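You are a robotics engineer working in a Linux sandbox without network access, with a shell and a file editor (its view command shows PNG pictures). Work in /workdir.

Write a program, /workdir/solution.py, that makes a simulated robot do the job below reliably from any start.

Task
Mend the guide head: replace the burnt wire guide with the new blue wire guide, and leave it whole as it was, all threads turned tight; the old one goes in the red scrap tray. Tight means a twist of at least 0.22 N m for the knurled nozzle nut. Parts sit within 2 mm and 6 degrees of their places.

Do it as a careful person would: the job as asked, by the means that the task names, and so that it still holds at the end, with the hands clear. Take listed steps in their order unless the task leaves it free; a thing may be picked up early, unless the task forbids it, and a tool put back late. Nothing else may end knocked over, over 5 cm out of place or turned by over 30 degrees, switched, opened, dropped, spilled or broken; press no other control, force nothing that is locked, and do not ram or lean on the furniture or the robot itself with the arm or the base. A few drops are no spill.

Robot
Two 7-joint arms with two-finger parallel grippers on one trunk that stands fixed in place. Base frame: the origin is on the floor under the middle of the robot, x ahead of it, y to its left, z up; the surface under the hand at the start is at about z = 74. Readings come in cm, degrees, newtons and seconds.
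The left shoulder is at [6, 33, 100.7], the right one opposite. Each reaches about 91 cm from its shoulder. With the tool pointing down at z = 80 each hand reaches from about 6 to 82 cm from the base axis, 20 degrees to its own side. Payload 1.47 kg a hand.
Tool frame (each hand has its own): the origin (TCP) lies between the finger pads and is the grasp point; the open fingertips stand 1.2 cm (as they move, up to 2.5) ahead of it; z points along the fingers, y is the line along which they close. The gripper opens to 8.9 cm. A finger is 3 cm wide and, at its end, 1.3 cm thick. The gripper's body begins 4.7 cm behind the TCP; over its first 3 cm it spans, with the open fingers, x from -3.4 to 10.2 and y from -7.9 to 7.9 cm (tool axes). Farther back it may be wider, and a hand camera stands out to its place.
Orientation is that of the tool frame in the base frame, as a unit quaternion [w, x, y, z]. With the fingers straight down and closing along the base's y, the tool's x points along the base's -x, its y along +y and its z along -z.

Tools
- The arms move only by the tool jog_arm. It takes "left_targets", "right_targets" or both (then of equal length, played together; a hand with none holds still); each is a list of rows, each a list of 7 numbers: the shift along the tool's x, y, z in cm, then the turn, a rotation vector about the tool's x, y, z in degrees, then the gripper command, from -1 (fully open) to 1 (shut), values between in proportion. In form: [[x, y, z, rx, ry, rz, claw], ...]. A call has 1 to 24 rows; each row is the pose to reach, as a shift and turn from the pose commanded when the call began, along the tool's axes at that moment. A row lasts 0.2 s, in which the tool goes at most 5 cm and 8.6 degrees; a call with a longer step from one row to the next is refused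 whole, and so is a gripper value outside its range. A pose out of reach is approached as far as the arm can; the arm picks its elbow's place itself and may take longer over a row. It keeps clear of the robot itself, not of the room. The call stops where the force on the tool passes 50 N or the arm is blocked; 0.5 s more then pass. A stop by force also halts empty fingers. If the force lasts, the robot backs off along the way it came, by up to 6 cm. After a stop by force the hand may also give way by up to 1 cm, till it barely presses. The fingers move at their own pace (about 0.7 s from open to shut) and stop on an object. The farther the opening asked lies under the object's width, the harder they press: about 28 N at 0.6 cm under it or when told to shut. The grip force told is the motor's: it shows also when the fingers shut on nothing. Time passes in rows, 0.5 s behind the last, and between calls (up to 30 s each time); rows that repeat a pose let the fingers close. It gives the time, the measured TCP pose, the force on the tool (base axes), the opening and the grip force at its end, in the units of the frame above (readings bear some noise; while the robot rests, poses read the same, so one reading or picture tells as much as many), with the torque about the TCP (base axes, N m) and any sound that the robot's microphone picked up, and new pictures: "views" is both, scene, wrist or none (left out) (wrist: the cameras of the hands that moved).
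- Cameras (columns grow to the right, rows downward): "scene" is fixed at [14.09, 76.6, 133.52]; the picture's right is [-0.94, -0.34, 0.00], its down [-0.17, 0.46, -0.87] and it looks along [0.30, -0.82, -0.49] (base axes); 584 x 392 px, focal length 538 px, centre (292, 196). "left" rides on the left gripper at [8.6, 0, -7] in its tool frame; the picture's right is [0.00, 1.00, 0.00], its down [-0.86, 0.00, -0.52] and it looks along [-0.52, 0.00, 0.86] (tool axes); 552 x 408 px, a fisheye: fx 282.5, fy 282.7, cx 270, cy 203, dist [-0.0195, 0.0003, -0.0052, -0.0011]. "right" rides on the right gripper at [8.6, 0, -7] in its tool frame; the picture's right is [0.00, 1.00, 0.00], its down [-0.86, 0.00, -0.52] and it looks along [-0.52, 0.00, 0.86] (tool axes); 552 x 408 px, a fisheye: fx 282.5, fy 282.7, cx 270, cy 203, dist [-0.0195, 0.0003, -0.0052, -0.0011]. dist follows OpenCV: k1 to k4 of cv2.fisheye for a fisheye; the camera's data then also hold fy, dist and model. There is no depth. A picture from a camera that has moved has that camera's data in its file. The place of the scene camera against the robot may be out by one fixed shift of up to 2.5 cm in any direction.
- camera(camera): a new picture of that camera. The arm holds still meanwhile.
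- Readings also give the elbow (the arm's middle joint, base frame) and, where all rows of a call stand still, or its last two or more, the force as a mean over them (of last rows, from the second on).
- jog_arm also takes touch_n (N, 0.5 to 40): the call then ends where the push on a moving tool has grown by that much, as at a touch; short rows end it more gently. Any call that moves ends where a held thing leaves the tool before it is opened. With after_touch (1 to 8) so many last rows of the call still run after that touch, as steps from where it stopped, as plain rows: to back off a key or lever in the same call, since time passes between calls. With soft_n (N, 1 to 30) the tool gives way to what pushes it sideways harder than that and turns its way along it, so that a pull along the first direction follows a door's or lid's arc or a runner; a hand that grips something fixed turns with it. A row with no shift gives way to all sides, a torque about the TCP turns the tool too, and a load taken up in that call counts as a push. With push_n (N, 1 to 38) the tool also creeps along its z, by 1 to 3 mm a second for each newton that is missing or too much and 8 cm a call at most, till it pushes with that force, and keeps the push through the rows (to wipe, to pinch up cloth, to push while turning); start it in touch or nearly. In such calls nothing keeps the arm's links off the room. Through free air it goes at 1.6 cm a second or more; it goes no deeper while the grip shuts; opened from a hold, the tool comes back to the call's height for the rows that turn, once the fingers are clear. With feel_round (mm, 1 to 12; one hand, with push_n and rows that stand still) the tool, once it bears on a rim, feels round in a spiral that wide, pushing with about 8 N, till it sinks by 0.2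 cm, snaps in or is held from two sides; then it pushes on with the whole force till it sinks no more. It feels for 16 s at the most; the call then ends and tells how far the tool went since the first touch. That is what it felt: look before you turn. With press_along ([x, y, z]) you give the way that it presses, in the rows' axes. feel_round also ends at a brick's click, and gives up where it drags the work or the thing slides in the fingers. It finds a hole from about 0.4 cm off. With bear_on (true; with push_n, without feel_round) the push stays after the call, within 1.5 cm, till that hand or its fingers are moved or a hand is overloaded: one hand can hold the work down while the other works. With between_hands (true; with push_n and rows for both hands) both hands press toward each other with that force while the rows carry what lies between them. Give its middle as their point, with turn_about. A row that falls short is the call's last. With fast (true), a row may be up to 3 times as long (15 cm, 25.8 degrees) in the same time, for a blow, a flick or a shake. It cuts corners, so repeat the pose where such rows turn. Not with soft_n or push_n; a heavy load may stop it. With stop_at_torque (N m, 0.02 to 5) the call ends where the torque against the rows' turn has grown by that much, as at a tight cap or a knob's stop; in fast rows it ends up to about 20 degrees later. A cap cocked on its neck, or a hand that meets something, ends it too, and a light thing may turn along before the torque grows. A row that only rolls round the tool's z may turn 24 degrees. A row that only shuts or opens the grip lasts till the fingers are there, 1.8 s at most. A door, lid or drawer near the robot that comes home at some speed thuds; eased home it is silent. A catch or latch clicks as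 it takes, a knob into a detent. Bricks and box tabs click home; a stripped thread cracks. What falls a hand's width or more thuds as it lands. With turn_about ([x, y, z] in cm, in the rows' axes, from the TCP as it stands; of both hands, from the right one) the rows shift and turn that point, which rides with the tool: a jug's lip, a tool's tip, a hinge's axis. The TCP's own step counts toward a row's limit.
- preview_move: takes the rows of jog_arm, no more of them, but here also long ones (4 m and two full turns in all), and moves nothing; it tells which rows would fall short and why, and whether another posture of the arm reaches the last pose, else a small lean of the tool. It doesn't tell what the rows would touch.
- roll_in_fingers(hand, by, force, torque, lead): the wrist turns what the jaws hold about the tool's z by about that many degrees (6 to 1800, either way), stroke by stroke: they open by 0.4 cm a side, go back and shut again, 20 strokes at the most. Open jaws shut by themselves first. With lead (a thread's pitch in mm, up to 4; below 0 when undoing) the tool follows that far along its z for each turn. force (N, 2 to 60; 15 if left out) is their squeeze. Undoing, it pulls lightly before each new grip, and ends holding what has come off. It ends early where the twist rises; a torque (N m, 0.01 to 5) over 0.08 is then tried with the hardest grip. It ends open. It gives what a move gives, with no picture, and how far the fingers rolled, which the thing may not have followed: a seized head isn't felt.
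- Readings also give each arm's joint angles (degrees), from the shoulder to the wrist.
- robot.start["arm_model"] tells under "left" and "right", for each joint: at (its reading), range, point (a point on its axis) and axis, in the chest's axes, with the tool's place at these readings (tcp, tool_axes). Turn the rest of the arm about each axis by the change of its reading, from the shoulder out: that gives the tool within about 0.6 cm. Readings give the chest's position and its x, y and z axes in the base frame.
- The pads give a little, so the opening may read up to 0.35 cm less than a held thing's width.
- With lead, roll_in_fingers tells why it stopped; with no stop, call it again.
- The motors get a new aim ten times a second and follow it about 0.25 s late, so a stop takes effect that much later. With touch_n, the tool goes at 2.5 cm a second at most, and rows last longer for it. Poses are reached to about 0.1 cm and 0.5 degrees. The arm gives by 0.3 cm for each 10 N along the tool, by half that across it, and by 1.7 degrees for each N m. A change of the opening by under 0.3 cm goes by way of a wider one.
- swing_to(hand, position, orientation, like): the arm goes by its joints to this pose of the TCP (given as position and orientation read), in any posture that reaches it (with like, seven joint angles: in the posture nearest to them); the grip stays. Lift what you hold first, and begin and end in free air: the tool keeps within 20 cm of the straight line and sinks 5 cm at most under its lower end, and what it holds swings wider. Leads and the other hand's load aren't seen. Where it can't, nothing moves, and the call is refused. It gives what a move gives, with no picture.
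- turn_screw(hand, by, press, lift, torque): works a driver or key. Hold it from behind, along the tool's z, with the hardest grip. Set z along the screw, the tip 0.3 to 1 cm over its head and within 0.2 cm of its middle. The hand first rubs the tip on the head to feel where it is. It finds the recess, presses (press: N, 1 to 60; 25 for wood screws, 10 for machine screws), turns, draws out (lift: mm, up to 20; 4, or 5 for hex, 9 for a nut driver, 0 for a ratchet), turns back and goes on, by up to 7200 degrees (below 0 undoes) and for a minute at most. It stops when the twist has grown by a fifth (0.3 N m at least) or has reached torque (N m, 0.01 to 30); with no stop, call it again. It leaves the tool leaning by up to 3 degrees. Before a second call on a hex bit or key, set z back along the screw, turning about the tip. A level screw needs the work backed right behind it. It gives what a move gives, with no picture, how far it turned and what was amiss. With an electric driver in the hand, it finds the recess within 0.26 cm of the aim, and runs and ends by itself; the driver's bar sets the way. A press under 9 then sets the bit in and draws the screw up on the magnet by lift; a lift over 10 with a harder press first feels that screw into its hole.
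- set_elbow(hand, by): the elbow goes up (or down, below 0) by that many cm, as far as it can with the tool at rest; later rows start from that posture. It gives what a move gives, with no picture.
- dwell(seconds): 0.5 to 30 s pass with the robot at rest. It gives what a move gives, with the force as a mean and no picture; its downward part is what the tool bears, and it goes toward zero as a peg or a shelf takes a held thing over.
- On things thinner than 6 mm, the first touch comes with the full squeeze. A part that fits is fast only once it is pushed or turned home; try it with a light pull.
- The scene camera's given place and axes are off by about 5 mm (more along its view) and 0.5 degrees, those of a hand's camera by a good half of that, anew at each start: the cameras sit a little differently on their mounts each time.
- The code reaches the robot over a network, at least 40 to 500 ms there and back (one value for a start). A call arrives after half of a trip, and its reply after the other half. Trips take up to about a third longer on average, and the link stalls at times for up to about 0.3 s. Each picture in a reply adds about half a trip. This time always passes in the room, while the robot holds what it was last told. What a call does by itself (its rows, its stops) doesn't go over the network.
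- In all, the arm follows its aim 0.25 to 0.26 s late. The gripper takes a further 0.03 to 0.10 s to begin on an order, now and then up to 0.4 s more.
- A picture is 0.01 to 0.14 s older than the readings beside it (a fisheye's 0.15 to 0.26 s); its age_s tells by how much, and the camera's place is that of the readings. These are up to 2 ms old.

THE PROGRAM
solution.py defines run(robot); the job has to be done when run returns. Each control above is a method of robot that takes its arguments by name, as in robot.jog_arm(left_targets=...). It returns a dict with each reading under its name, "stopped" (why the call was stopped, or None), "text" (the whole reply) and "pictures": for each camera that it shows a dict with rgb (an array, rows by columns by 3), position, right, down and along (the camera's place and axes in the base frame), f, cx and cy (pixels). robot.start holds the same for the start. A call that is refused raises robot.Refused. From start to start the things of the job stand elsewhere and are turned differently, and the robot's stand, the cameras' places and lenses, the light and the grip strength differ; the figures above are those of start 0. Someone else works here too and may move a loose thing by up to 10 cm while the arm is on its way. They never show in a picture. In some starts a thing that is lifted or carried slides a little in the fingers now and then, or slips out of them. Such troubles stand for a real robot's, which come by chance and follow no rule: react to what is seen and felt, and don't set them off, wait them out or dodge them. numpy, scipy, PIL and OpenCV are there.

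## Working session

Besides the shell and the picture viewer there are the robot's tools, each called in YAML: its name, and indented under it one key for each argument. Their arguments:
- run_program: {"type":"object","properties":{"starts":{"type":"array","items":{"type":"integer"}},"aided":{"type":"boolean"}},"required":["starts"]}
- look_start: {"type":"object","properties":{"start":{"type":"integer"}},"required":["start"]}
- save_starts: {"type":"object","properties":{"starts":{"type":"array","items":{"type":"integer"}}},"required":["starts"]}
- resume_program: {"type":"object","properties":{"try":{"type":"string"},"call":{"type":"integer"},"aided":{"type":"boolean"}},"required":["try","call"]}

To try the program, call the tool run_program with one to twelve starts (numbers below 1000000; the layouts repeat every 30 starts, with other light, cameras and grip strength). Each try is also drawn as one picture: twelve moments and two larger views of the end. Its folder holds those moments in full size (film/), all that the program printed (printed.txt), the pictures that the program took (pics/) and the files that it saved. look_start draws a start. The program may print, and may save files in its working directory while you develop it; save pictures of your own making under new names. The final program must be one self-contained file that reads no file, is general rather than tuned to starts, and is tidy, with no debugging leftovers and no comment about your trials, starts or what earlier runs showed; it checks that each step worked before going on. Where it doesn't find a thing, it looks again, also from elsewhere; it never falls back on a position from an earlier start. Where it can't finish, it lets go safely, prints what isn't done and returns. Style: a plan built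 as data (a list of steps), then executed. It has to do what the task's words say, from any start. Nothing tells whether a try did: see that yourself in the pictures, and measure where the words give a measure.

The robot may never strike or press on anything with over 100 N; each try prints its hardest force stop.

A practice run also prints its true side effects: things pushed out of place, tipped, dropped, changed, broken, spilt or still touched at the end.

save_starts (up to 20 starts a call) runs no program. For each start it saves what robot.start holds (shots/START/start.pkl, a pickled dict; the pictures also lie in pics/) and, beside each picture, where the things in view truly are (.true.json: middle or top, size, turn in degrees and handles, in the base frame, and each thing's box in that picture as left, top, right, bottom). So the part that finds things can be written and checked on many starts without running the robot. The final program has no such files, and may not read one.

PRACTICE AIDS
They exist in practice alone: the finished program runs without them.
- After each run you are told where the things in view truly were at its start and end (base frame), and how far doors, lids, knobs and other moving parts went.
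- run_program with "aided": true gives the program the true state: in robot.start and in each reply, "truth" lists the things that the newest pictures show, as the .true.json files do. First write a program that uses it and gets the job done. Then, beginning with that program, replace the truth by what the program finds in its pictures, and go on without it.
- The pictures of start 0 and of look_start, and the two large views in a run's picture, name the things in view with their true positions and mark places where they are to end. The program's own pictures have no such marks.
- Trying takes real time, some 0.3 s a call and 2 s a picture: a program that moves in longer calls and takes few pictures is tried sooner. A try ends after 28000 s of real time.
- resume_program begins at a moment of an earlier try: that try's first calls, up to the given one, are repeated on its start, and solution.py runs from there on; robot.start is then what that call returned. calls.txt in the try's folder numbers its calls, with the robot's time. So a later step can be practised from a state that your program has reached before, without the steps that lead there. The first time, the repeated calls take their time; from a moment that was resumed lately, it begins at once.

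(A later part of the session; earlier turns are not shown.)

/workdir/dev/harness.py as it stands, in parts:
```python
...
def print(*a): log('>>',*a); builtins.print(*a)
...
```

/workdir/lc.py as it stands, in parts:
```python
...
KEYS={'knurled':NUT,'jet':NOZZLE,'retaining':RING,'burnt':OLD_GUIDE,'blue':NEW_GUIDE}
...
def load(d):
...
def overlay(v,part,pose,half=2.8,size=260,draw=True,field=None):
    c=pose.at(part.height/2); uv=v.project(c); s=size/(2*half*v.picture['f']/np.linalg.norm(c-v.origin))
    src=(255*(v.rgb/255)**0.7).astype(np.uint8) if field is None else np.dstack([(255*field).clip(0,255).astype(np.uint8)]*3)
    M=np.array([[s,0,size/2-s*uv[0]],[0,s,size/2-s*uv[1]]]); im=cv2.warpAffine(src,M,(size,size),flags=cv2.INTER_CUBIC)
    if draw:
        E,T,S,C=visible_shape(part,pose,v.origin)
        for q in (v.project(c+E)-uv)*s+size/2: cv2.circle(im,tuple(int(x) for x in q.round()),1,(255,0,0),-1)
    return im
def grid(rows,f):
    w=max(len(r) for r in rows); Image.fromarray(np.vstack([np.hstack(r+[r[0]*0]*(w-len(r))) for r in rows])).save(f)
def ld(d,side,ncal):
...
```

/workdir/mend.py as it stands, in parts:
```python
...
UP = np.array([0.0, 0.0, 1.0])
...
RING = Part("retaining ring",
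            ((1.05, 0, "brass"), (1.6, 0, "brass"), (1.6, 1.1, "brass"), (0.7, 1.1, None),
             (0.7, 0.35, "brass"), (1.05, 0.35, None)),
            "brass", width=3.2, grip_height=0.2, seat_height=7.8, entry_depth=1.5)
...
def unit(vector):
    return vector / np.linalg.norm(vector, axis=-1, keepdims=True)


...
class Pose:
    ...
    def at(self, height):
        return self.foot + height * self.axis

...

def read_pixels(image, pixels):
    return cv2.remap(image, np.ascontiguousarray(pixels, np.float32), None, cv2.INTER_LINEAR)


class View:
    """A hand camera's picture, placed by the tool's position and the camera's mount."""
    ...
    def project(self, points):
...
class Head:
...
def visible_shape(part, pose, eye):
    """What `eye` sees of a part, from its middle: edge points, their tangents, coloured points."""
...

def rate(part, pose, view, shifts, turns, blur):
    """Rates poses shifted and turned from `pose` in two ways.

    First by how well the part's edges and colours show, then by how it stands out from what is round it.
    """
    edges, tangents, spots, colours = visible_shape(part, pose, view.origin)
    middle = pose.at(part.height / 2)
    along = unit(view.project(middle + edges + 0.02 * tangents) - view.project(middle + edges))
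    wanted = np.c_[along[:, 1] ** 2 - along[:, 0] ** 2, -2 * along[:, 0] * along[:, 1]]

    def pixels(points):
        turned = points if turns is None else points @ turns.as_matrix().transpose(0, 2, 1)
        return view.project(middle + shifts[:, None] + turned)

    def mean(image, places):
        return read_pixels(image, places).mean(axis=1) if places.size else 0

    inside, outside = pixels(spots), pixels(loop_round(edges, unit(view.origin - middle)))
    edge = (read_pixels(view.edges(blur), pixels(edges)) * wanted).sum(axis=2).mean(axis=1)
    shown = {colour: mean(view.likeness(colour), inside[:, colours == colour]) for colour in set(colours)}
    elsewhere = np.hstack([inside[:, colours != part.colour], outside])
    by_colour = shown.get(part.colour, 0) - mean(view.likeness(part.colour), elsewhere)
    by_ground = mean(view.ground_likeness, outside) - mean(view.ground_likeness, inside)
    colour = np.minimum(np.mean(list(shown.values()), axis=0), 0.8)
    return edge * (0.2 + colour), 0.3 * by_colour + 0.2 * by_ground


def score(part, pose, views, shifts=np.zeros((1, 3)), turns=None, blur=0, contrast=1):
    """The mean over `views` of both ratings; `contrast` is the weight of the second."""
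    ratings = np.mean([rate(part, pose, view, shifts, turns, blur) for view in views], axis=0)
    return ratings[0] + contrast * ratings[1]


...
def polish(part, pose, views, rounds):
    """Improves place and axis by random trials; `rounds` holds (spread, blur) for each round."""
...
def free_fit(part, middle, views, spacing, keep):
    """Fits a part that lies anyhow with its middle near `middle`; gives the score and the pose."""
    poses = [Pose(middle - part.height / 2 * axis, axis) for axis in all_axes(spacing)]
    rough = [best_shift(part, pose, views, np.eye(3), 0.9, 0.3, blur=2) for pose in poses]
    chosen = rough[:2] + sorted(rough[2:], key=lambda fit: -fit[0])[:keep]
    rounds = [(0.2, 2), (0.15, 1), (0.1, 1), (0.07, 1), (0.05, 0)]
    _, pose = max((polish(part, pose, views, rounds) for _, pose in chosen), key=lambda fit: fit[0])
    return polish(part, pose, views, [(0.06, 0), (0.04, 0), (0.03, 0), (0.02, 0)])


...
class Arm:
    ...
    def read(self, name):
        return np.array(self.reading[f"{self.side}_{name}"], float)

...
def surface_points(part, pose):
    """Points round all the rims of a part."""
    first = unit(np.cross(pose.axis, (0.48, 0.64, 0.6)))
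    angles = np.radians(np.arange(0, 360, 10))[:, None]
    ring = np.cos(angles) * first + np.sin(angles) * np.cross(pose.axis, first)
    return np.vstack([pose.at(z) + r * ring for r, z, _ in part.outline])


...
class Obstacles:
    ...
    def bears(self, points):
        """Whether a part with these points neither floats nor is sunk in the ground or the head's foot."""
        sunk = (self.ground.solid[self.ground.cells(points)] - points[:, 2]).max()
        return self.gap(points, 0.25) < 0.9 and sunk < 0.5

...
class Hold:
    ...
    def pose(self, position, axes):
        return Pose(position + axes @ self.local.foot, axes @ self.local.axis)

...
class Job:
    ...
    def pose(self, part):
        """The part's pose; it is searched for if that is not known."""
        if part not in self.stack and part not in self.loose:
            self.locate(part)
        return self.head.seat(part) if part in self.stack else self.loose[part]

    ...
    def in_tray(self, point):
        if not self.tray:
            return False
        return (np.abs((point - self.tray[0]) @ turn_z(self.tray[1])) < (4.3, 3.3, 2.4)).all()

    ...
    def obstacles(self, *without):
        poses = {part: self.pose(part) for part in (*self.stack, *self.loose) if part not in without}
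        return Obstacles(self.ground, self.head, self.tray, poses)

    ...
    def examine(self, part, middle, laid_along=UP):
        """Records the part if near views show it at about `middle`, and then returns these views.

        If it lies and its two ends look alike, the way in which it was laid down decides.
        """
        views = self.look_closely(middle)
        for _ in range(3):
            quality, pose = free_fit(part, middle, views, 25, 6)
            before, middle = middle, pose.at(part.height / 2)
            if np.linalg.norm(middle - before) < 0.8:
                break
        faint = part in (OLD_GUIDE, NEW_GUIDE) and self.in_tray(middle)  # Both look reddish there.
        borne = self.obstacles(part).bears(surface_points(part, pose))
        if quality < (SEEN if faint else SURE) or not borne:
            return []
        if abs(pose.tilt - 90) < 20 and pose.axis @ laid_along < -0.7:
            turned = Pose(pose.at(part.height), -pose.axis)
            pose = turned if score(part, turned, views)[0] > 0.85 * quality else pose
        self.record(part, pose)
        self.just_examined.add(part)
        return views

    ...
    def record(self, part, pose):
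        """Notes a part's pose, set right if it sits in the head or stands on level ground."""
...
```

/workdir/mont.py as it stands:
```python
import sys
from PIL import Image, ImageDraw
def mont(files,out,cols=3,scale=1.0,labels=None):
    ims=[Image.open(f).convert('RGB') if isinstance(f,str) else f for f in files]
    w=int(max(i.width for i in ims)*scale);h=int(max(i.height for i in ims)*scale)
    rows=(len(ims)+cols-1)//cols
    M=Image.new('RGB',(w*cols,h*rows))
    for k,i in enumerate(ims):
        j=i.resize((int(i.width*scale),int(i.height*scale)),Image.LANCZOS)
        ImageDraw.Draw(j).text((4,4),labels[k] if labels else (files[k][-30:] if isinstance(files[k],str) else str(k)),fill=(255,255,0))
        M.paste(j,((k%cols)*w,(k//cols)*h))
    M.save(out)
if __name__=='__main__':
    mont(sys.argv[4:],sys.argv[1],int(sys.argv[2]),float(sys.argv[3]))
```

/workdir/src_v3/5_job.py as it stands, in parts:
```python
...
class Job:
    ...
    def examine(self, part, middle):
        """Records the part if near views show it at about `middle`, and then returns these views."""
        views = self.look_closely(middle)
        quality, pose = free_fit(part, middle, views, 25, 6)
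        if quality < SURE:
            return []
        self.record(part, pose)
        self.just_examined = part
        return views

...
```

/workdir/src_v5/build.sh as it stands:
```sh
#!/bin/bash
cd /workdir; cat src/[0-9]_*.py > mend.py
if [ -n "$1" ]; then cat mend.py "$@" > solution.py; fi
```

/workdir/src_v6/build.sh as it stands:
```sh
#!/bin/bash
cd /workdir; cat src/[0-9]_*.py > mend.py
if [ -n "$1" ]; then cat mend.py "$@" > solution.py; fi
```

```bash
cd /workdir; awk '/fit right retaining/{f=1} /fit right jet|fit left jet/{f=0} f' runs/038_start33/out.txt | grep -v "free 40\|short\|spot" | cut -c1-150 | head -130
```

```text
[396] t 869.70 fit right retaining ring
  [396] take right [54.93 -3.54 77.66] twist 110.00 pitch 0 put 0.00 True open 4.80 cost -0.85
    [402] slide ring 2 1.50 q 1.08 moved [-0.03  0.    0.  ] err [-0.   -0.04  0.03] true tilt 0
    [405] slide ring 2 0.20 q 0.84 moved [-0.02  0.02  0.  ] err [-0.02 -0.02  0.03] true tilt 0
    hold [0.03 0.   2.79] w 3.27
   DROP 414 retaining ring row 2 of 9 [61.5  -5.36 89.52]
>> fit retaining ring: the part left the fingers
[416] t 909.80 recover right 
[419] t 916.00 survey right
    [429] head [67.2  -6.29 74.98] 45.03 moved [0.11 0.   0.  ] n 29
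    tray [81.78  2.13 74.98] 122.62 [81.8, 2.0, 76.2]
[429] t 935.30 fit right retaining ring
[429] t 935.30 locate right retaining ring
    [442] free 25 q 0.99 at [56.01 -3.88 75.53] tilt 1 err [0.01 0.02 0.03] true tilt 180 dt 1.81
  [442] take right [56.09 -4.05 77.65] twist 94.81 pitch -5 put -5.00 True open 4.00 cost 0.86
    [448] slide ring 2 1.50 q 0.99 moved [ 0.02 -0.02  0.  ] err [0.03 0.   0.03] true tilt 180
    [451] slide ring 2 0.20 q 0.71 moved [-0.02  0.    0.  ] err [0.01 0.   0.03] true tilt 180
    hold [-0.05  0.    2.67] w 3.20
  [454] put [55.02 -3.7  77.65] twist 94.82 pitch -5.00
    [477] free 25 q 0.99 at [55.04 -3.48 75.53] tilt 2 err [0.04 0.02 0.03] true tilt 180 dt 1.89
  [477] take right [55.04 -3.48 77.66] twist 110.00 pitch 0 put 0.00 True open 4.80 cost -0.85
    [484] slide ring 2 1.50 q 0.95 moved [-0.02 -0.02  0.  ] err [0.03 0.   0.03] true tilt 180
    [487] slide ring 2 0.20 q 0.75 moved [-0.02 -0.03  0.  ] err [ 0.01 -0.03  0.03] true tilt 180
    hold [0.01 0.   2.7 ] w 3.33
    [496] head [67.17 -6.33 74.98] 44.99 moved [-0.03 -0.04  0.  ] n 7
    [496] slide guide 2 0.80 q 0.54 moved [-0.07 -0.01  0.  ] err [-0.07 -0.01  0.03] true tilt 0
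    [496] slide ring 1 0.50 q 0.63 moved [0.   0.   0.33] err [ 0.02 -0.07 -0.04] true tilt 180
      held vs seat [ 3.12 -1.58  4.03] F [ 0.8  0.5 -0.5]
    [505] slide ring 1 0.50 q 0.53 moved [0.   0.   0.27] err [ 0.01  0.01 -0.04] true tilt 180
      held vs seat [0.01 0.   2.23] F [-0.1  0.3 -1. ]
    [513] slide ring 1 0.50 q 0.68 moved [0.  0.  0.3] err [ 0.03 -0.02 -0.03] true tilt 180
      held vs seat [ 0.03 -0.03  0.24] F [-0.2 -0.7  0.2]
      FEEL ROUND
    [515] slide ring 1 0.50 q 0.59 moved [0.  0.  0.3] err [-0.02 -0.01  0.  ] true tilt 179
      held vs seat [-0.11 -0.1   0.27] F [ 0.9  1.4 -0.3]
>> fit retaining ring: the retaining ring does not go in
[515] t 1123.90 recover right 
  [515] put [54.95 -3.54 77.69] twist 110.00 pitch 0.38
    [538] free 25 q 1.00 at [54.97 -3.53 75.53] tilt 2 err [-0.03  0.07  0.03] true tilt 180 dt 1.86
[541] t 1183.20 survey right
    [552] head [67.18 -6.29 74.98] 45.03 moved [0.08 0.01 0.  ] n 30
    tray [81.88  2.11 74.98] 122.91 [81.8, 2.0, 76.2]
[552] t 1209.30 fit right retaining ring
  [552] take right [54.97 -3.53 77.66] twist 110.00 pitch 0 put 0.00 True open 4.80 cost -0.85
    [560] slide ring 2 1.50 q 0.96 moved [ 0.   -0.04  0.  ] err [-0.03  0.03  0.03] true tilt 180
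    [563] slide ring 2 0.20 q 0.71 moved [-0.02 -0.03  0.  ] err [-0.05 -0.    0.03] true tilt 180
    hold [-0.04  0.    2.67] w 3.29
    [572] head [67.18 -6.28 74.98] 45.04 moved [0.   0.01 0.  ] n 7
    [572] slide guide 2 0.80 q 0.56 moved [0.   0.01 0.  ] err [-0.02  0.03  0.03] true tilt 0
    [572] slide ring 1 0.50 q 0.68 moved [0.   0.   0.23] err [ 0.07 -0.06 -0.14] true tilt 180
      held vs seat [ 3.09 -1.58  3.93] F [ 0.1  1.  -0.2]
    [580] slide ring 1 0.50 q 0.58 moved [0.  0.  0.3] err [ 0.08 -0.09 -0.12] true tilt 179
      held vs seat [ 0.01 -0.01  2.35] F [-0.6 -0.7 -0.4]
    [588] slide ring 1 0.50 q 0.66 moved [0.  0.  0.3] err [ 0.08 -0.08 -0.16] true tilt 180
      held vs seat [ 0.   -0.09  0.21] F [2.3 0.3 0.3]
      FEEL ROUND
    [590] slide ring 1 0.50 q 0.66 moved [0.   0.   0.36] err [ 0.08 -0.08 -0.08] true tilt 180
      held vs seat [0.1  0.01 0.19] F [-1.9 -0.2  1. ]
    [594] slide ring 2 0.80 q 0.77 moved [0.2 0.  0. ] err [ 0.18  0.01 -0.27] true tilt 180
>> fit retaining ring: the retaining ring does not sit in its place
[594] t 1299.30 recover right 
[597] t 1305.60 survey right
    [607] head [67.19 -6.29 74.98] 45.05 moved [0.11 0.1  0.  ] n 31
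    tray [81.79  2.07 74.98] 122.47 [81.8, 2.0, 76.2]
[607] t 1325.10 fit right retaining ring
[607] t 1325.10 locate right retaining ring
    [619] free 25 q 0.78 at [67.18 -6.23 83.67] tilt 1 err [-0.02  0.07  0.07] true tilt 180 dt 1.90
  [619] take right [67.18 -6.23 85.8 ] twist 50.00 pitch 0 put 1.10 True open 4.80 cost -2.00
    [623] slide ring 2 1.50 q 0.77 moved [0.   0.01 0.  ] err [-0.02  0.08  0.07] true tilt 180
    [626] slide ring 2 0.20 q 0.75 moved [-0.02 -0.07  0.  ] err [-0.03  0.01  0.07] true tilt 180
    hold [0.   0.   2.66] w 3.31
  [629] put [53.67  9.01 77.64] twist 110.04 pitch 1.10
    [651] free 25 q 1.02 at [53.65  8.95 75.51] tilt 179 err [0.05 0.05 0.01] true tilt 180 dt 1.85
  [651] take right [53.71  9.32 77.73] twist 320.21 pitch 20 put -62.00 False open 4.80 cost 22.51
    [657] slide ring 2 1.50 q 1.03 moved [0.   0.02 0.  ] err [0.05 0.06 0.01] true tilt 180
    [660] slide ring 2 0.20 q 0.86 moved [-0.03  0.02  0.  ] err [0.02 0.08 0.01] true tilt 180
    hold [0.97 0.   1.57] w 3.35
>> fit retaining ring: there is no free place for the retaining ring
[665] t 1453.70 recover right 
  [665] put [53.74  9.34 77.9 ] twist 320.22 pitch 19.92
    [684] free 25 q 1.03 at [53.67  8.96 75.54] tilt 180 err [-0.03  0.06  0.04] true tilt 180 dt 1.86
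[687] t 1499.10 survey right
    [697] head [67.18 -6.29 74.98] 45.04 moved [0.09 0.1  0.  ] n 31
    tray [81.81  2.11 74.98] 123.11 [81.8, 2.0, 76.2]
[697] t 1519.80 fit right retaining ring
  [697] take right [53.7   9.13 77.78] twist 320.10 pitch 25 put -62.00 False open 4.80 cost 22.80
    [704] slide ring 2 1.50 q 1.02 moved [-0.02  0.02  0.  ] err [-0.04  0.07  0.04] true tilt 180
    [707] slide ring 2 0.20 q 0.84 moved [-0.02 -0.04  0.  ] err [-0.06  0.03  0.04] true tilt 180
    hold [0.93 0.   1.56] w 3.31
>> fit retaining ring: there is no free place for the retaining ring
[714] t 1555.50 recover right 
  [714] put [53.71  9.14 77.9 ] twist 320.10 pitch 25.33
    [733] free 25 q 1.02 at [53.7   8.98 75.53] tilt 180 err [ 0.   -0.02  0.03] true tilt 180 dt 1.87
[736] t 1601.00 survey right
    [746] head [67.17 -6.29 74.98] 45.03 moved [0.09 0.   0.  ] n 31
    tray [81.81  2.08 74.98] 123.11 [81.8, 2.0, 76.2]
[746] t 1621.70 fit right retaining ring
  [746] take right [53.85  9.   77.75] twist 34.92 pitch 25 put -62.00 False open 4.80 cost 22.22
    [754] slide ring 2 1.50 q 0.99 moved [0.03 0.02 0.  ] err [ 0.03 -0.01  0.03] true tilt 180
    [757] slide ring 2 0.20 q 0.86 moved [0.03 0.02 0.  ] err [0.06 0.01 0.03] true tilt 180
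    hold [0.9  0.   1.58] w 3.19
  [764] put [38.16 15.87 76.49] twist 107.82 pitch -62.00
    [788] free 25 q 0.76 at [36.15 17.18 75.6 ] tilt 90 err [ 0.05  0.08 -0.  ] true tilt 90 dt 1.74
    [788] free 25 q 0.76 at [36.15 17.18 75.58] tilt 90 err [ 0.05  0.08 -0.02] true tilt 90 dt 1.45
  [788] take right [36.63 16.68 77.19] twist 284.70 pitch 0 put 0.00 False open 4.80 cost 17.59
    [795] slide ring 2 1.50 q 0.71 moved [-0.05 -0.09  0.  ] err [-0.   -0.   -0.02] true tilt 90
    [799] slide ring 2 0.20 q 0.58 moved [0.   0.02 0.  ] err [-0.    0.01 -0.02] true tilt 90
    hold [-0.12  0.    1.62] w 3.18
  [803] put [53.91  8.34 78.2 ] twist 289.43 pitch 0.00
    [826] free 25 q 0.71 at [53.72  8.82 76.56] tilt 90 err [ 0.02  0.02 -0.04] true tilt 90 dt 1.82
  [826] take right [53.86  8.46 78.29] twist 109.69 pitch 10 put -62.00 True open 4.80 cost 2.21
    [832] slide ring 2 1.50 q 0.87 moved [0.03 0.03 0.  ] err [ 0.05  0.05 -0.04] true tilt 90
    [835] slide ring 2 0.20 q 0.85 moved [ 0.03 -0.1   0.  ] err [ 0.08 -0.05 -0.04] true tilt 90
    hold [0.18 0.   1.77] w 3.20
  [842] put [37.81 16.3  76.49] twist 108.33 pitch -62.00
    [864] free 25 q 1.06 at [36.81 17.65 74.58] tilt 1 err [ 0.01  0.05 -0.02] true tilt 0 dt 1.79
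    [864] free 25 q 1.07 at [36.82 17.64 74.58] tilt 1 err [ 0.02  0.04 -0.02] true tilt 0 dt 1.45
  [864] take right [36.93 17.5  76.65] twist 289.83 pitch 5 put 5.00 True open 4.80 cost -0.15
    [869] slide ring 2 1.50 q 1.04 moved [ 0.   -0.07  0.  ] err [ 0.02 -0.03 -0.07] true tilt 0
    [873] slide ring 2 0.20 q 0.96 moved [-0.02  0.05  0.  ] err [ 0.    0.02 -0.07] true tilt 0
    hold [0.11 0.   2.64] w 3.23
  [880] put [53.72  8.85 77.62] twist 289.90 pitch 5.00
    [900] free 25 q 1.10 at [53.76  8.94 75.48] tilt 0 err [ 0.06  0.04 -0.02] true tilt 0 dt 1.82
  [900] take right [53.76  8.94 77.66] twist 110.00 pitch 0 put 0.00 True open 4.80 cost -2.85
    [905] slide ring 2 1.50 q 1.11 moved [-0.02 -0.02  0.  ] err [0.05 0.02 0.03] true tilt 0
    [908] slide ring 2 0.20 q 0.90 moved [ 0.03 -0.03  0.  ] err [ 0.08 -0.01  0.03] true tilt 0
    hold [0.01 0.   2.68] w 3.25
    [917] head [67.21 -6.33 74.98] 45.01 moved [ 0.04 -0.04  0.  ] n 7
    [917] slide guide 2 0.80 q 0.53 moved [0.07 0.   0.  ] err [0.04 0.01 0.03] true tilt 0
    [917] slide ring 1 0.50 q 0.78 moved [0.   0.   0.27] err [ 0.1  -0.03 -0.08] true tilt 0
```

```bash
cd /workdir; grep -H "free 25" runs/0[23]*/out.txt | grep -E "tilt (1[67][0-9]|180|[0-9]|1[0-9]) err .* true tilt (17[0-9]|180|[0-9]) " | awk '$6>0.85' | sed 's/runs.//; s/.out.txt:/ /' | cut -c1-140 | head -70; cat > t30.py <<'E'
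from lc import *
rows=[]
for d,side,ncal,ns in (('038_start33','right',429,(442,477,538,651)),('038_start3','right',622,(635,671,710,836))):
    arm,head,views,near=ld(d,side,ncal); T=open(f'runs/{d}/out.txt').read()
    for n in ns:
        m=re.findall(rf'\[{n}\] free 25 q \S+ at \[(.*?)\] tilt (\d+) .* true tilt (\d+)',T)[-1]
        c=np.array(m[0].split(),float); pose=Pose(c-0.55*UP,UP); nv=near(n)
        rows.append([overlay(v,RING,pose,half=2.2,size=200,draw=False) for v in nv]); print(d,n,m)
grid([rows[i]+rows[i+4] for i in range(4)],'o.png')
E
python t30.py
```

```text
021_start0     [410] free 25 q 0.91 at [42.17 13.49 75.55] tilt 1 err [-0.03 -0.01  0.05] true tilt 0 dt 9.78
021_start0     [584] free 25 q 1.01 at [44.32 19.46 76.42] tilt 0 err [0.02 0.06 0.02] true tilt 0 dt 6.27
021_start10     [438] free 25 q 1.05 at [ 39.5  -12.86  75.49] tilt 1 err [ 0.    0.04 -0.01] true tilt 0 dt 10.89
021_start10     [512] free 25 q 0.99 at [27.25 18.23 76.38] tilt 0 err [-0.05  0.03 -0.02] true tilt 0 dt 7.44
021_start11     [172] free 25 q 1.05 at [40.9  14.32 75.64] tilt 1 err [-0.    0.02  0.14] true tilt 0 dt 5.53
021_start11     [315] free 25 q 0.93 at [39.68 12.5  75.63] tilt 1 err [-0.02  0.    0.13] true tilt 0 dt 7.32
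021_start12     [148] free 25 q 1.02 at [30.89  0.58 76.35] tilt 0 err [-0.01 -0.02 -0.05] true tilt 0 dt 7.54
021_start12     [200] free 25 q 1.03 at [40.66 19.32 75.52] tilt 1 err [-0.04  0.02  0.02] true tilt 0 dt 15.71
021_start12     [355] free 25 q 0.91 at [40.38 13.26 75.49] tilt 179 err [-0.02 -0.04 -0.01] true tilt 180 dt 6.75
021_start12     [392] free 25 q 0.90 at [40.37 13.27 75.53] tilt 179 err [-0.03 -0.03  0.03] true tilt 180 dt 5.58
021_start12     [431] free 25 q 0.98 at [44.03 21.95 75.48] tilt 179 err [ 0.03 -0.05 -0.02] true tilt 180 dt 8.19
021_start12     [524] free 25 q 1.03 at [44.02 22.13 75.5 ] tilt 1 err [ 0.02  0.03 -0.  ] true tilt 0 dt 4.78
021_start13     [421] free 25 q 1.00 at [33.31 16.1  76.44] tilt 1 err [0.01 0.   0.04] true tilt 0 dt 16.49
021_start5     [192] free 25 q 1.08 at [43.35 14.91 75.57] tilt 0 err [0.05 0.01 0.07] true tilt 0 dt 13.72
021_start6     [223] free 25 q 1.08 at [45.98 15.14 75.52] tilt 1 err [-0.02  0.04  0.02] true tilt 0 dt 5.63
021_start6     [445] free 25 q 1.03 at [38.52 14.99 76.38] tilt 0 err [ 0.02 -0.01 -0.02] true tilt 0 dt 10.79
021_start6     [481] free 25 q 1.05 at [45.47 11.91 76.41] tilt 0 err [-0.03  0.01  0.01] true tilt 0 dt 5.96
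021_start8     [230] free 25 q 1.01 at [40.26 16.91 76.48] tilt 0 err [-0.04  0.01  0.08] true tilt 0 dt 6.59
027_start19     [333] free 25 q 1.08 at [48.98 12.14 75.53] tilt 1 err [-0.02 -0.06  0.03] true tilt 0 dt 2.25
027_start24     [407] free 25 q 0.96 at [61.5   0.27 75.6 ] tilt 1 err [-0.   -0.03  0.1 ] true tilt 0 dt 2.56
027_start5     [163] free 25 q 0.96 at [33.1  16.4  76.42] tilt 1 err [ 0.   -0.    0.02] true tilt 0 dt 2.35
027_start5     [198] free 25 q 1.03 at [32.94 20.94 76.41] tilt 1 err [0.04 0.04 0.01] true tilt 0 dt 2.24
027_start6     [301] free 25 q 1.06 at [46.08 15.33 75.46] tilt 0 err [-0.02  0.03 -0.04] true tilt 0 dt 2.18
027_start6     [390] free 25 q 1.03 at [47.53 14.83 76.35] tilt 1 err [ 0.03  0.03 -0.05] true tilt 0 dt 3.08
028_start10     [478] free 25 q 1.10 at [42.59 26.52 75.55] tilt 0 err [-0.01  0.02  0.05] true tilt 0 dt 2.10
028_start11     [587] free 25 q 1.01 at [41.27 13.61 75.6 ] tilt 1 err [-0.03  0.01  0.1 ] true tilt 0 dt 2.13
028_start27     [239] free 25 q 1.07 at [38.04  9.72 75.57] tilt 1 err [0.04 0.02 0.07] true tilt 0 dt 2.10
029_start1     [433] free 25 q 1.03 at [42.57 22.28 75.55] tilt 0 err [-0.03 -0.02  0.05] true tilt 0 dt 2.08
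029_start10     [248] free 25 q 1.10 at [43.86 17.02 75.58] tilt 1 err [-0.04  0.02  0.08] true tilt 0 dt 2.05
029_start10     [248] free 25 q 1.10 at [43.86 17.01 75.58] tilt 1 err [-0.04  0.01  0.08] true tilt 0 dt 1.64
029_start18     [384] free 25 q 1.07 at [36.61 -3.62 75.49] tilt 2 err [ 0.01 -0.02 -0.01] true tilt 0 dt 2.61
029_start18     [384] free 25 q 1.07 at [36.6  -3.62 75.48] tilt 1 err [ 0.   -0.02 -0.02] true tilt 0 dt 1.89
029_start18     [478] free 25 q 1.00 at [43.19 28.5  76.32] tilt 0 err [-0.01 -0.   -0.08] true tilt 0 dt 2.51
029_start20     [168] free 25 q 1.06 at [58.68 19.24 75.55] tilt 1 err [-0.02  0.04  0.05] true tilt 0 dt 2.26
029_start22     [421] free 25 q 1.05 at [48.97 11.97 75.56] tilt 0 err [-0.03 -0.03  0.06] true tilt 0 dt 2.80
030_start1     [244] free 25 q 0.99 at [33.37 20.14 76.37] tilt 0 err [-0.03  0.04 -0.03] true tilt 0 dt 2.19
030_start1     [381] free 25 q 1.00 at [48.69 19.14 75.51] tilt 1 err [-0.01  0.04  0.01] true tilt 0 dt 1.85
030_start1     [477] free 25 q 0.89 at [42.94 11.71 76.39] tilt 1 err [ 0.04  0.01 -0.01] true tilt 0 dt 3.08
030_start25     [317] free 25 q 1.08 at [26.69  4.63 75.53] tilt 1 err [-0.01  0.03  0.03] true tilt 0 dt 1.88
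030_start28     [509] free 25 q 0.91 at [39.28  2.12 75.55] tilt 179 err [-0.02  0.02  0.05] true tilt 180 dt 2.75
030_start28     [584] free 25 q 1.06 at [39.63 10.76 75.5 ] tilt 1 err [0.03 0.06 0.  ] true tilt 0 dt 1.94
030_start28     [637] free 25 q 1.05 at [39.62 10.6  75.5 ] tilt 1 err [ 0.02 -0.    0.  ] true tilt 0 dt 2.04
030_start4     [287] free 25 q 0.93 at [47.21 -1.45 75.51] tilt 180 err [ 0.01 -0.05  0.01] true tilt 180 dt 1.78
030_start4     [367] free 25 q 1.01 at [37.86 -5.72 75.52] tilt 1 err [-0.04 -0.02  0.02] true tilt 0 dt 1.80
030_start4     [367] free 25 q 1.00 at [37.87 -5.71 75.53] tilt 0 err [-0.03 -0.01  0.03] true tilt 0 dt 1.44
030_start4     [534] free 25 q 0.98 at [50.09  9.06 76.41] tilt 0 err [-0.01  0.06  0.01] true tilt 0 dt 3.26
030_start4     [534] free 25 q 0.98 at [50.09  9.05 76.42] tilt 0 err [-0.01  0.05  0.02] true tilt 0 dt 2.91
030_start7     [445] free 25 q 1.03 at [54.9  20.52 76.46] tilt 1 err [-0.    0.02  0.06] true tilt 0 dt 2.20
030_start7     [535] free 25 q 0.86 at [53.45 11.94 76.29] tilt 0 err [ 0.05  0.04 -0.01] true tilt 0 dt 3.48
033_start13     [493] free 25 q 1.01 at [41.06  3.25 76.46] tilt 178 err [-0.04  0.05  0.06] true tilt 178 dt 2.14
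033_start13     [576] free 25 q 1.01 at [31.65 19.43 76.45] tilt 0 err [-0.05  0.03  0.05] true tilt 0 dt 2.33
033_start13     [576] free 25 q 1.01 at [31.66 19.43 76.45] tilt 0 err [-0.04  0.03  0.05] true tilt 0 dt 2.01
033_start17     [314] free 25 q 1.00 at [ 32.27 -11.21  75.52] tilt 1 err [-0.03 -0.01  0.02] true tilt 0 dt 1.85
033_start2     [726] free 25 q 1.00 at [31.41 19.36 76.51] tilt 1 err [ 0.01 -0.04  0.11] true tilt 0 dt 2.22
033_start2     [726] free 25 q 1.00 at [31.41 19.36 76.52] tilt 0 err [ 0.01 -0.04  0.12] true tilt 0 dt 1.92
033_start23     [354] free 25 q 1.05 at [44.23 22.55 75.57] tilt 0 err [ 0.03 -0.05  0.07] true tilt 0 dt 1.85
033_start23     [439] free 25 q 0.98 at [39.73 16.94 76.44] tilt 0 err [0.03 0.04 0.04] true tilt 0 dt 2.14
033_start8     [150] free 25 q 1.01 at [42.62 14.69 76.47] tilt 0 err [ 0.02 -0.01  0.07] true tilt 0 dt 3.15
033_start8     [488] free 25 q 1.06 at [44.39 11.95 75.57] tilt 1 err [-0.01 -0.05  0.07] true tilt 0 dt 1.78
033_start8     [488] free 25 q 1.06 at [44.39 11.95 75.57] tilt 1 err [-0.01 -0.05  0.07] true tilt 0 dt 1.54
033_start8     [551] free 25 q 1.00 at [47.98 21.41 76.46] tilt 0 err [-0.02  0.01  0.06] true tilt 0 dt 2.25
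033_start8     [594] free 25 q 1.01 at [47.58 20.04 76.44] tilt 1 err [-0.02 -0.06  0.04] true tilt 0 dt 2.40
034_start17     [454] free 25 q 1.03 at [44.59  3.5  75.52] tilt 1 err [-0.01 -0.    0.02] true tilt 0 dt 1.90
034_start17     [638] free 25 q 1.03 at [44.69  4.96 76.39] tilt 0 err [-0.01 -0.04 -0.01] true tilt 0 dt 2.23
034_start17     [638] free 25 q 1.03 at [44.69  4.96 76.39] tilt 0 err [-0.01 -0.04 -0.01] true tilt 0 dt 1.92
034_start2     [183] free 25 q 0.91 at [33.34 11.37 76.46] tilt 0 err [ 0.04 -0.03  0.06] true tilt 0 dt 2.27
034_start2     [225] free 25 q 1.00 at [33.01 15.95 76.46] tilt 0 err [ 0.01 -0.05  0.06] true tilt 0 dt 2.34
034_start22     [225] free 25 q 1.06 at [35.45 -9.96 75.53] tilt 1 err [-0.05  0.04  0.03] true tilt 0 dt 1.84
034_start23     [179] free 25 q 1.00 at [49.83 12.46 76.4 ] tilt 0 err [ 0.03 -0.04  0.  ] true tilt 0 dt 2.92
034_start23     [442] free 25 q 1.00 at [47.32 11.14 76.4 ] tilt 1 err [ 0.02 -0.06  0.  ] true tilt 0 dt 2.74
038_start33 442 ('56.01 -3.88 75.53', '1', '180')
038_start33 477 ('55.04 -3.48 75.53', '2', '180')
038_start33 538 ('54.97 -3.53 75.53', '2', '180')
038_start33 651 ('53.65  8.95 75.51', '179', '180')
038_start3 635 ('56.18 -5.23 75.54', '179', '180')
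038_start3 671 ('34.33 13.43 74.47', '3', '180')
038_start3 710 ('42.29 15.58 74.47', '180', '180')
038_start3 836 ('35.06 13.03 74.49', '2', '0')
```

View /workdir/o.png

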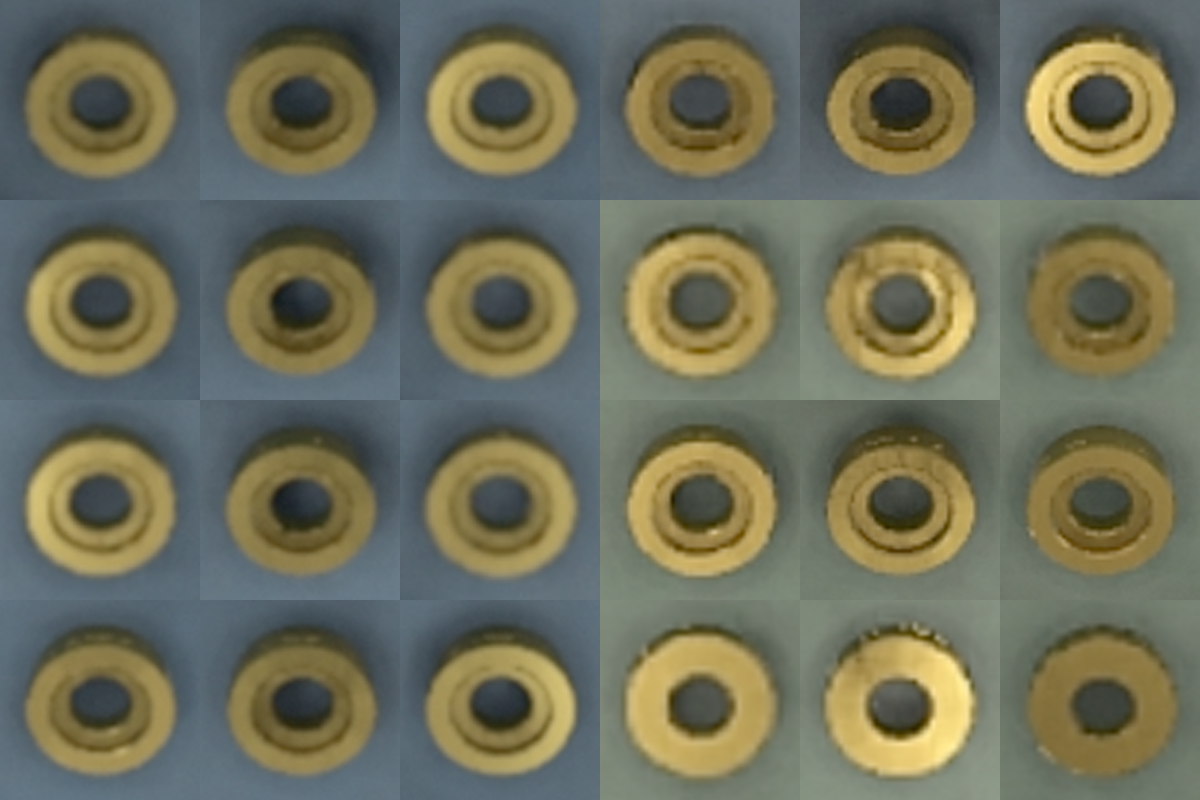

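```bash
cd /workdir; cat > t31.py <<'E'
from lc import *
import glob,os
D=[]
for f in sorted(glob.glob('runs/0[23]*/out.txt')):
    d=f.split('/')[1]
    if int(d[:3])<21 or not os.path.exists(f'runs/{d}/calls.pkl'): continue
    T=open(f).read(); L={}
    for m in re.finditer(r'\[(\d+)\] free 25 q (\S+) at \[(.*?)\] tilt (\d+) err \[(.*?)\] true tilt (\d+)',T):
        if np.abs(np.array(m[5].split(),float)).max()<0.4 and float(m[2])>0.45: L[int(m[1])]=m
    if not L: continue
    st,calls=pickle.load(open(f'runs/{d}/calls.pkl','rb'))
    for n,m in L.items():
        c=np.array(m[3].split(),float); tr=[t for t in calls[n-1][2].get('truth') or [] if 'centre' in t and t['name'].split()[0] in KEYS and np.linalg.norm(np.array(t['centre'])-c+np.array(m[5].split(),float))<0.03]
        if not tr: continue
        side=list(calls[n-1][2]['pictures'])[0] if calls[n-1][2]['pictures'] else None
        try: arm,head,views,near=ld(d,side,n)
        except Exception as e: continue
        nv=near(n)
        D.append(dict(d=d,n=n,name=tr[0]['name'].split()[0],c=c,tilt=int(m[4]),true=int(m[6]),q=float(m[2]),views=[({**{k:x for k,x in v.picture.items() if k!='rgb'}},v.tcp,v.origin,v.axes,v.board_colour) for v in nv]))
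pickle.dump(D,open('near.pkl','wb')); print(len(D),Counter(x['name'] for x in D))
print([(x['d'],x['n'],x['name'],x['tilt'],x['true']) for x in D if abs(x['tilt']-x['true'])>25])
E
time python t31.py
```

```text
505 Counter({'knurled': 125, 'blue': 122, 'retaining': 109, 'jet': 97, 'burnt': 52})
[('030_start28', 337, 'burnt', 173, 0), ('030_start28', 368, 'burnt', 171, 0), ('037_start28', 842, 'burnt', 173, 8), ('037_start28', 858, 'burnt', 175, 8), ('037_start28', 871, 'burnt', 175, 8), ('037_start28', 1067, 'burnt', 174, 8), ('037_start28', 1083, 'burnt', 175, 8), ('037_start28', 1096, 'burnt', 165, 8), ('037_start28', 1287, 'burnt', 175, 8), ('037_start28', 1301, 'burnt', 174, 8), ('037_start28', 1520, 'burnt', 176, 8), ('038_start3', 671, 'retaining', 3, 180), ('038_start33', 442, 'retaining', 1, 180), ('038_start33', 477, 'retaining', 2, 180), ('038_start33', 538, 'retaining', 2, 180), ('038_start33', 619, 'retaining', 1, 180)]
real	1m40.587s
user	1m31.807s
sys	0m8.492s
```

```bash
cd /workdir; cat > t32.py <<'E'
from lc import *
import sys
D=pickle.load(open('near.pkl','rb'))
def mk(P,tcp,o,a,bc):
    v=View({**P,'rgb':cv2.imdecode(P['png'],1)},tcp,np.zeros(6),bc); v.origin,v.axes=o,a; return v
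def edge_vals(part,pose,view):
    edges,tangents,_,_=visible_shape(part,pose,view.origin); m=pose.at(part.height/2)
    px=view.project(m+edges); along=unit(view.project(m+edges+0.02*tangents)-px)
    wanted=np.c_[along[:,1]**2-along[:,0]**2,-2*along[:,0]*along[:,1]]
    return (read_pixels(view.edges(0),px[None])[0]*wanted).sum(axis=1)
out=[]
for x in D:
    if x['name']!='retaining': continue
    part=KEYS[x['name']]; V=[mk(*v) for v in x['views']]
    q,p=free_fit(part,x['c'],V,25,6)
    q2,p2=polish(part,Pose(p.at(part.height),-p.axis),V,[(0.06,0),(0.04,0),(0.03,0),(0.02,0)])
    e=[np.hstack([edge_vals(part,pp,v) for v in V]) for pp in (p,p2)]
    ok=abs(p.tilt-x['true'])<abs(p2.tilt-x['true'])
    out.append((x,q,p,q2,p2,ok))
    print(x['d'],x['n'],'true',x['true'],'fit',round(p.tilt),'OK ' if ok else 'BAD','q %.2f %.2f'%(q,q2),'n',len(e[0]),len(e[1]),'sumdiff',*['%.1f'%((e[0]-b).sum()-(e[1]-b).sum()) for b in (0,0.1,0.2,0.3)])
pickle.dump(out,open('ringfits.pkl','wb'))
E
time python t32.py > t32.txt; grep -v "true 0 fit . OK" t32.txt | cut -c1-120; echo; grep "true 0 fit . OK" t32.txt | sort -k15 -n | head -12
```

```text
029_start10 210 true 37 fit 36 OK  q 0.84 0.63 n 244 344 sumdiff 17.5 27.5 37.5 47.5
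029_start18 303 true 90 fit 90 OK  q 0.72 0.68 n 259 255 sumdiff 16.6 16.2 15.8 15.4
029_start18 342 true 90 fit 87 OK  q 0.79 0.75 n 257 254 sumdiff 13.4 13.1 12.8 12.5
029_start22 336 true 150 fit 150 OK  q 0.74 0.66 n 338 243 sumdiff 59.7 50.2 40.7 31.2
029_start22 381 true 90 fit 89 OK  q 0.78 0.72 n 259 254 sumdiff 20.1 19.6 19.1 18.6
029_start28 391 true 90 fit 58 OK  q 0.44 0.41 n 237 315 sumdiff -0.9 6.9 14.7 22.5
029_start28 547 true 90 fit 81 BAD q 0.48 0.48 n 235 267 sumdiff -5.5 -2.3 0.9 4.1
030_start28 509 true 180 fit 179 OK  q 0.92 0.90 n 349 242 sumdiff 56.5 45.8 35.1 24.4
030_start28 544 true 90 fit 88 BAD q 0.81 0.73 n 258 254 sumdiff 23.7 23.3 22.9 22.5
030_start4 287 true 180 fit 179 OK  q 0.93 0.81 n 345 240 sumdiff 73.7 63.2 52.7 42.2
030_start4 327 true 90 fit 91 BAD q 0.30 0.29 n 257 254 sumdiff 11.4 11.1 10.8 10.5
033_start8 407 true 144 fit 142 OK  q 0.78 0.70 n 326 236 sumdiff 54.2 45.2 36.2 27.2
033_start8 446 true 90 fit 105 BAD q 0.57 0.54 n 265 251 sumdiff 5.5 4.1 2.7 1.3
034_start22 178 true 25 fit 25 OK  q 0.89 0.66 n 244 343 sumdiff 22.9 32.8 42.7 52.6
036_start15 383 true 180 fit 179 OK  q 0.69 0.60 n 345 240 sumdiff 64.9 54.4 43.9 33.4
036_start15 420 true 180 fit 179 OK  q 0.75 0.68 n 345 240 sumdiff 68.2 57.7 47.2 36.7
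036_start15 454 true 180 fit 179 OK  q 0.73 0.66 n 347 240 sumdiff 66.1 55.4 44.7 34.0
036_start15 490 true 180 fit 179 OK  q 0.74 0.66 n 345 240 sumdiff 67.9 57.4 46.9 36.4
036_start15 524 true 180 fit 180 OK  q 0.73 0.64 n 345 240 sumdiff 68.6 58.1 47.6 37.1
036_start15 567 true 90 fit 91 OK  q 0.75 0.71 n 252 259 sumdiff 10.0 10.7 11.4 12.1
036_start15 609 true 90 fit 93 OK  q 0.71 0.68 n 258 260 sumdiff 10.9 11.1 11.3 11.5
036_start16 454 true 180 fit 179 OK  q 0.72 0.65 n 351 244 sumdiff 62.6 51.9 41.2 30.5
036_start16 538 true 180 fit 179 OK  q 0.79 0.72 n 349 242 sumdiff 67.3 56.6 45.9 35.2
036_start16 578 true 90 fit 90 OK  q 0.73 0.69 n 252 259 sumdiff 5.9 6.6 7.3 8.0
037_start14 371 true 48 fit 49 OK  q 0.81 0.62 n 236 319 sumdiff 17.0 25.3 33.6 41.9
037_start19 554 true 180 fit 180 OK  q 1.00 0.94 n 347 242 sumdiff 71.9 61.4 50.9 40.4
037_start19 598 true 180 fit 180 OK  q 1.02 0.99 n 349 244 sumdiff 63.9 53.4 42.9 32.4
037_start19 635 true 90 fit 90 OK  q 0.72 0.70 n 254 264 sumdiff 2.8 3.8 4.8 5.8
037_start22 343 true 62 fit 64 OK  q 0.87 0.75 n 246 291 sumdiff 14.9 19.4 23.9 28.4
037_start3 200 true 180 fit 179 OK  q 0.93 0.85 n 347 240 sumdiff 66.6 55.9 45.2 34.5
038_start3 191 true 180 fit 179 OK  q 0.89 0.83 n 349 244 sumdiff 63.8 53.3 42.8 32.3
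038_start3 548 true 90 fit 90 BAD q 0.75 0.74 n 246 254 sumdiff -0.4 0.4 1.2 2.0
038_start3 588 true 90 fit 90 OK  q 0.76 0.72 n 238 238 sumdiff 10.2 10.2 10.2 10.2
038_start3 635 true 180 fit 179 OK  q 0.94 0.90 n 349 244 sumdiff 59.5 49.0 38.5 28.0
038_start3 671 true 180 fit 1 BAD q 0.97 0.92 n 246 351 sumdiff -38.1 -27.6 -17.1 -6.6
038_start3 710 true 180 fit 180 OK  q 0.98 0.93 n 347 242 sumdiff 69.5 59.0 48.5 38.0
038_start3 749 true 90 fit 90 BAD q 0.82 0.79 n 255 253 sumdiff 3.4 3.2 3.0 2.8
038_start3 790 true 90 fit 90 OK  q 0.66 0.62 n 254 261 sumdiff 10.0 10.7 11.4 12.1
038_start33 442 true 180 fit 179 OK  q 0.98 0.98 n 349 244 sumdiff 53.7 43.2 32.7 22.2
038_start33 477 true 180 fit 2 BAD q 0.98 0.98 n 244 349 sumdiff -50.1 -39.6 -29.1 -18.6
038_start33 538 true 180 fit 2 BAD q 1.00 0.99 n 244 349 sumdiff -52.8 -42.3 -31.8 -21.3
038_start33 619 true 180 fit 1 BAD q 0.78 0.74 n 242 349 sumdiff -36.7 -26.0 -15.3 -4.6
038_start33 651 true 180 fit 180 OK  q 1.02 0.97 n 345 240 sumdiff 66.1 55.6 45.1 34.6
038_start33 684 true 180 fit 180 OK  q 1.03 0.98 n 347 240 sumdiff 68.3 57.6 46.9 36.2
038_start33 733 true 180 fit 179 OK  q 1.02 0.96 n 349 240 sumdiff 68.5 57.6 46.7 35.8
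038_start33 788 true 90 fit 90 BAD q 0.76 0.73 n 245 248 sumdiff 6.4 6.7 7.0 7.3
038_start33 826 true 90 fit 90 BAD q 0.69 0.65 n 254 266 sumdiff 8.2 9.4 10.6 11.8

027_start5 252 true 0 fit 2 OK  q 0.73 0.60 n 242 347 sumdiff -4.4 6.1 16.6 27.1
028_start11 268 true 0 fit 2 OK  q 0.73 0.60 n 242 347 sumdiff -1.9 8.6 19.1 29.6
029_start18 161 true 0 fit 2 OK  q 0.78 0.62 n 242 347 sumdiff 1.0 11.5 22.0 32.5
034_start27 212 true 0 fit 2 OK  q 0.76 0.60 n 242 345 sumdiff 2.9 13.2 23.5 33.8
034_start17 237 true 0 fit 4 OK  q 0.74 0.59 n 242 345 sumdiff 3.1 13.4 23.7 34.0
033_start23 204 true 0 fit 2 OK  q 0.76 0.60 n 242 347 sumdiff 4.2 14.7 25.2 35.7
034_start23 229 true 0 fit 2 OK  q 0.76 0.59 n 242 349 sumdiff 5.8 16.5 27.2 37.9
038_start33 864 true 0 fit 1 OK  q 1.05 0.83 n 246 351 sumdiff 6.7 17.2 27.7 38.2
038_start3 836 true 0 fit 1 OK  q 1.01 0.82 n 246 351 sumdiff 6.8 17.3 27.8 38.3
038_start3 889 true 0 fit 1 OK  q 1.00 0.77 n 246 351 sumdiff 17.7 28.2 38.7 49.2
037_start3 487 true 0 fit 2 OK  q 1.00 0.77 n 246 351 sumdiff 23.1 33.6 44.1 54.6
038_start3 940 true 0 fit 2 OK  q 1.00 0.77 n 246 351 sumdiff 23.9 34.4 44.9 55.4
real	3m28.391s
user	3m27.415s
sys	0m1.019s
```

```bash
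cd /workdir; python - <<'E'
def edit(p,pairs):
    s=open(p).read()
    for a,b in pairs:
        assert s.count(a)==1,a
        s=s.replace(a,b)
    open(p,'w').write(s)
edit('src/2_vision.py',[
('''def rate(part, pose, view, shifts, turns, blur):
    """Rates poses shifted and turned from `pose` in two ways.

    First by how well the part's edges and colours show, then by how it stands out from what is round it.
    """''','''def rate(part, pose, view, shifts=NO_SHIFT, turns=None, blur=0):
    """Rates poses shifted and turned from `pose` in three ways.

    First by how well the part's edges and colours show, then by how it stands out from what is round it,
    last by the whole length of the edges that show, less a toll on those that do not.
    """'''),
('''    edge = (read_pixels(view.edges(blur), pixels(edges)) * wanted).sum(axis=2).mean(axis=1)
''','''    fits = (read_pixels(view.edges(blur), pixels(edges)) * wanted).sum(axis=2)
'''),
('''    return edge * (0.2 + colour), 0.3 * by_colour + 0.2 * by_ground
''','''    return fits.mean(axis=1) * (0.2 + colour), 0.3 * by_colour + 0.2 * by_ground, (fits - 0.2).sum(axis=1)
'''),
('''def score(part, pose, views, shifts=np.zeros((1, 3)), turns=None, blur=0, contrast=1):
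    """The mean over `views` of both ratings; `contrast` is the weight of the second."""''',
'''def score(part, pose, views, shifts=NO_SHIFT, turns=None, blur=0, contrast=1):
    """The mean over `views` of the first two ratings; `contrast` is the weight of the second."""'''),
('''    return polish(part, pose, views, [(0.06, 0), (0.04, 0), (0.03, 0), (0.02, 0)])
''','''    return polish(part, pose, views, FINE_ROUNDS)


def right_way_round(part, pose, views, laid_along):
    """Of a pose and the same one turned end for end, the likelier.

    If both fit about as well, the way in which a lying part was laid down decides, or else its edges.
    """
    quality, turned = polish(part, Pose(pose.at(part.height), -pose.axis), views, FINE_ROUNDS)
    if quality < 0.85 * score(part, pose, views)[0]:
        return pose
    if abs(pose.tilt - 90) < 20 and abs(pose.axis @ laid_along) > 0.7:
        return max(pose, turned, key=lambda trial: trial.axis @ laid_along)
    return max(pose, turned, key=lambda trial: sum(rate(part, trial, view)[2][0] for view in views))
'''),
('''

def read_pixels(''','''

NO_SHIFT = np.zeros((1, 3))
FINE_ROUNDS = [(0.06, 0), (0.04, 0), (0.03, 0), (0.02, 0)]


def read_pixels('''),
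])
edit('src/5_job.py',[
('''        """Records the part if near views show it at about `middle`, and then returns these views.

        If it lies and its two ends look alike, the way in which it was laid down decides.
        """
''','''        """Records the part if near views show it at about `middle`, and then returns these views."""
'''),
('''        borne = self.obstacles(part).bears(surface_points(part, pose))
''','''        borne = self.in_tray(middle) or self.obstacles(part).bears(surface_points(part, pose))
'''),
('''        if abs(pose.tilt - 90) < 20 and pose.axis @ laid_along < -0.7:
            turned = Pose(pose.at(part.height), -pose.axis)
            pose = turned if score(part, turned, views)[0] > 0.85 * quality else pose
        self.record(part, pose)
''','''        self.record(part, right_way_round(part, pose, views, laid_along))
'''),
])
E
src/build.sh; awk 'length>108' mend.py
cat > t33.py <<'E'
from lc import *
import sys
D=pickle.load(open('near.pkl','rb'))[int(sys.argv[1])::2]
def mk(P,tcp,o,a,bc):
    v=View({**P,'rgb':cv2.imdecode(P['png'],1)},tcp,np.zeros(6),bc); v.origin,v.axes=o,a; return v
for x in D:
    if abs(x['true']-90)<12: continue
    part=KEYS[x['name']]; V=[mk(*v) for v in x['views']]
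    q,p=free_fit(part,x['c'],V,25,6); p2=right_way_round(part,p,V,UP)
    print(x['d'],x['n'],x['name'],'true',x['true'],'fit',round(p.tilt),'then',round(p2.tilt),'q %.2f'%q,'BAD' if abs(p2.tilt-x['true'])>20 else 'FIXED' if p2 is not p else 'ok',flush=True)
E
export OMP_NUM_THREADS=1; (timeout 560 python t33.py 0 > t33a.txt &  timeout 560 python t33.py 1 > t33b.txt; wait); cat t33?.txt | wc -l; grep -h "BAD\|FIXED" t33?.txt
```

```text
461
030_start28 368 burnt true 0 fit 171 then 4 q 0.59 FIXED
037_start28 858 burnt true 8 fit 175 then 3 q 0.70 FIXED
037_start28 1067 burnt true 8 fit 176 then 3 q 0.72 FIXED
037_start28 1096 burnt true 8 fit 164 then 6 q 0.74 FIXED
037_start28 1301 burnt true 8 fit 174 then 7 q 0.75 FIXED
038_start33 538 retaining true 180 fit 2 then 179 q 1.00 FIXED
030_start28 337 burnt true 0 fit 174 then 1 q 0.65 FIXED
030_start28 399 burnt true 0 fit 174 then 1 q 0.64 FIXED
037_start28 842 burnt true 8 fit 173 then 5 q 0.72 FIXED
037_start28 871 burnt true 8 fit 174 then 3 q 0.76 FIXED
037_start28 1083 burnt true 8 fit 174 then 5 q 0.74 FIXED
037_start28 1287 burnt true 8 fit 175 then 5 q 0.73 FIXED
037_start28 1520 burnt true 8 fit 173 then 7 q 0.72 FIXED
038_start3 671 retaining true 180 fit 1 then 178 q 0.97 FIXED
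038_start33 477 retaining true 180 fit 2 then 179 q 0.98 FIXED
038_start33 619 retaining true 180 fit 1 then 178 q 0.78 FIXED
```

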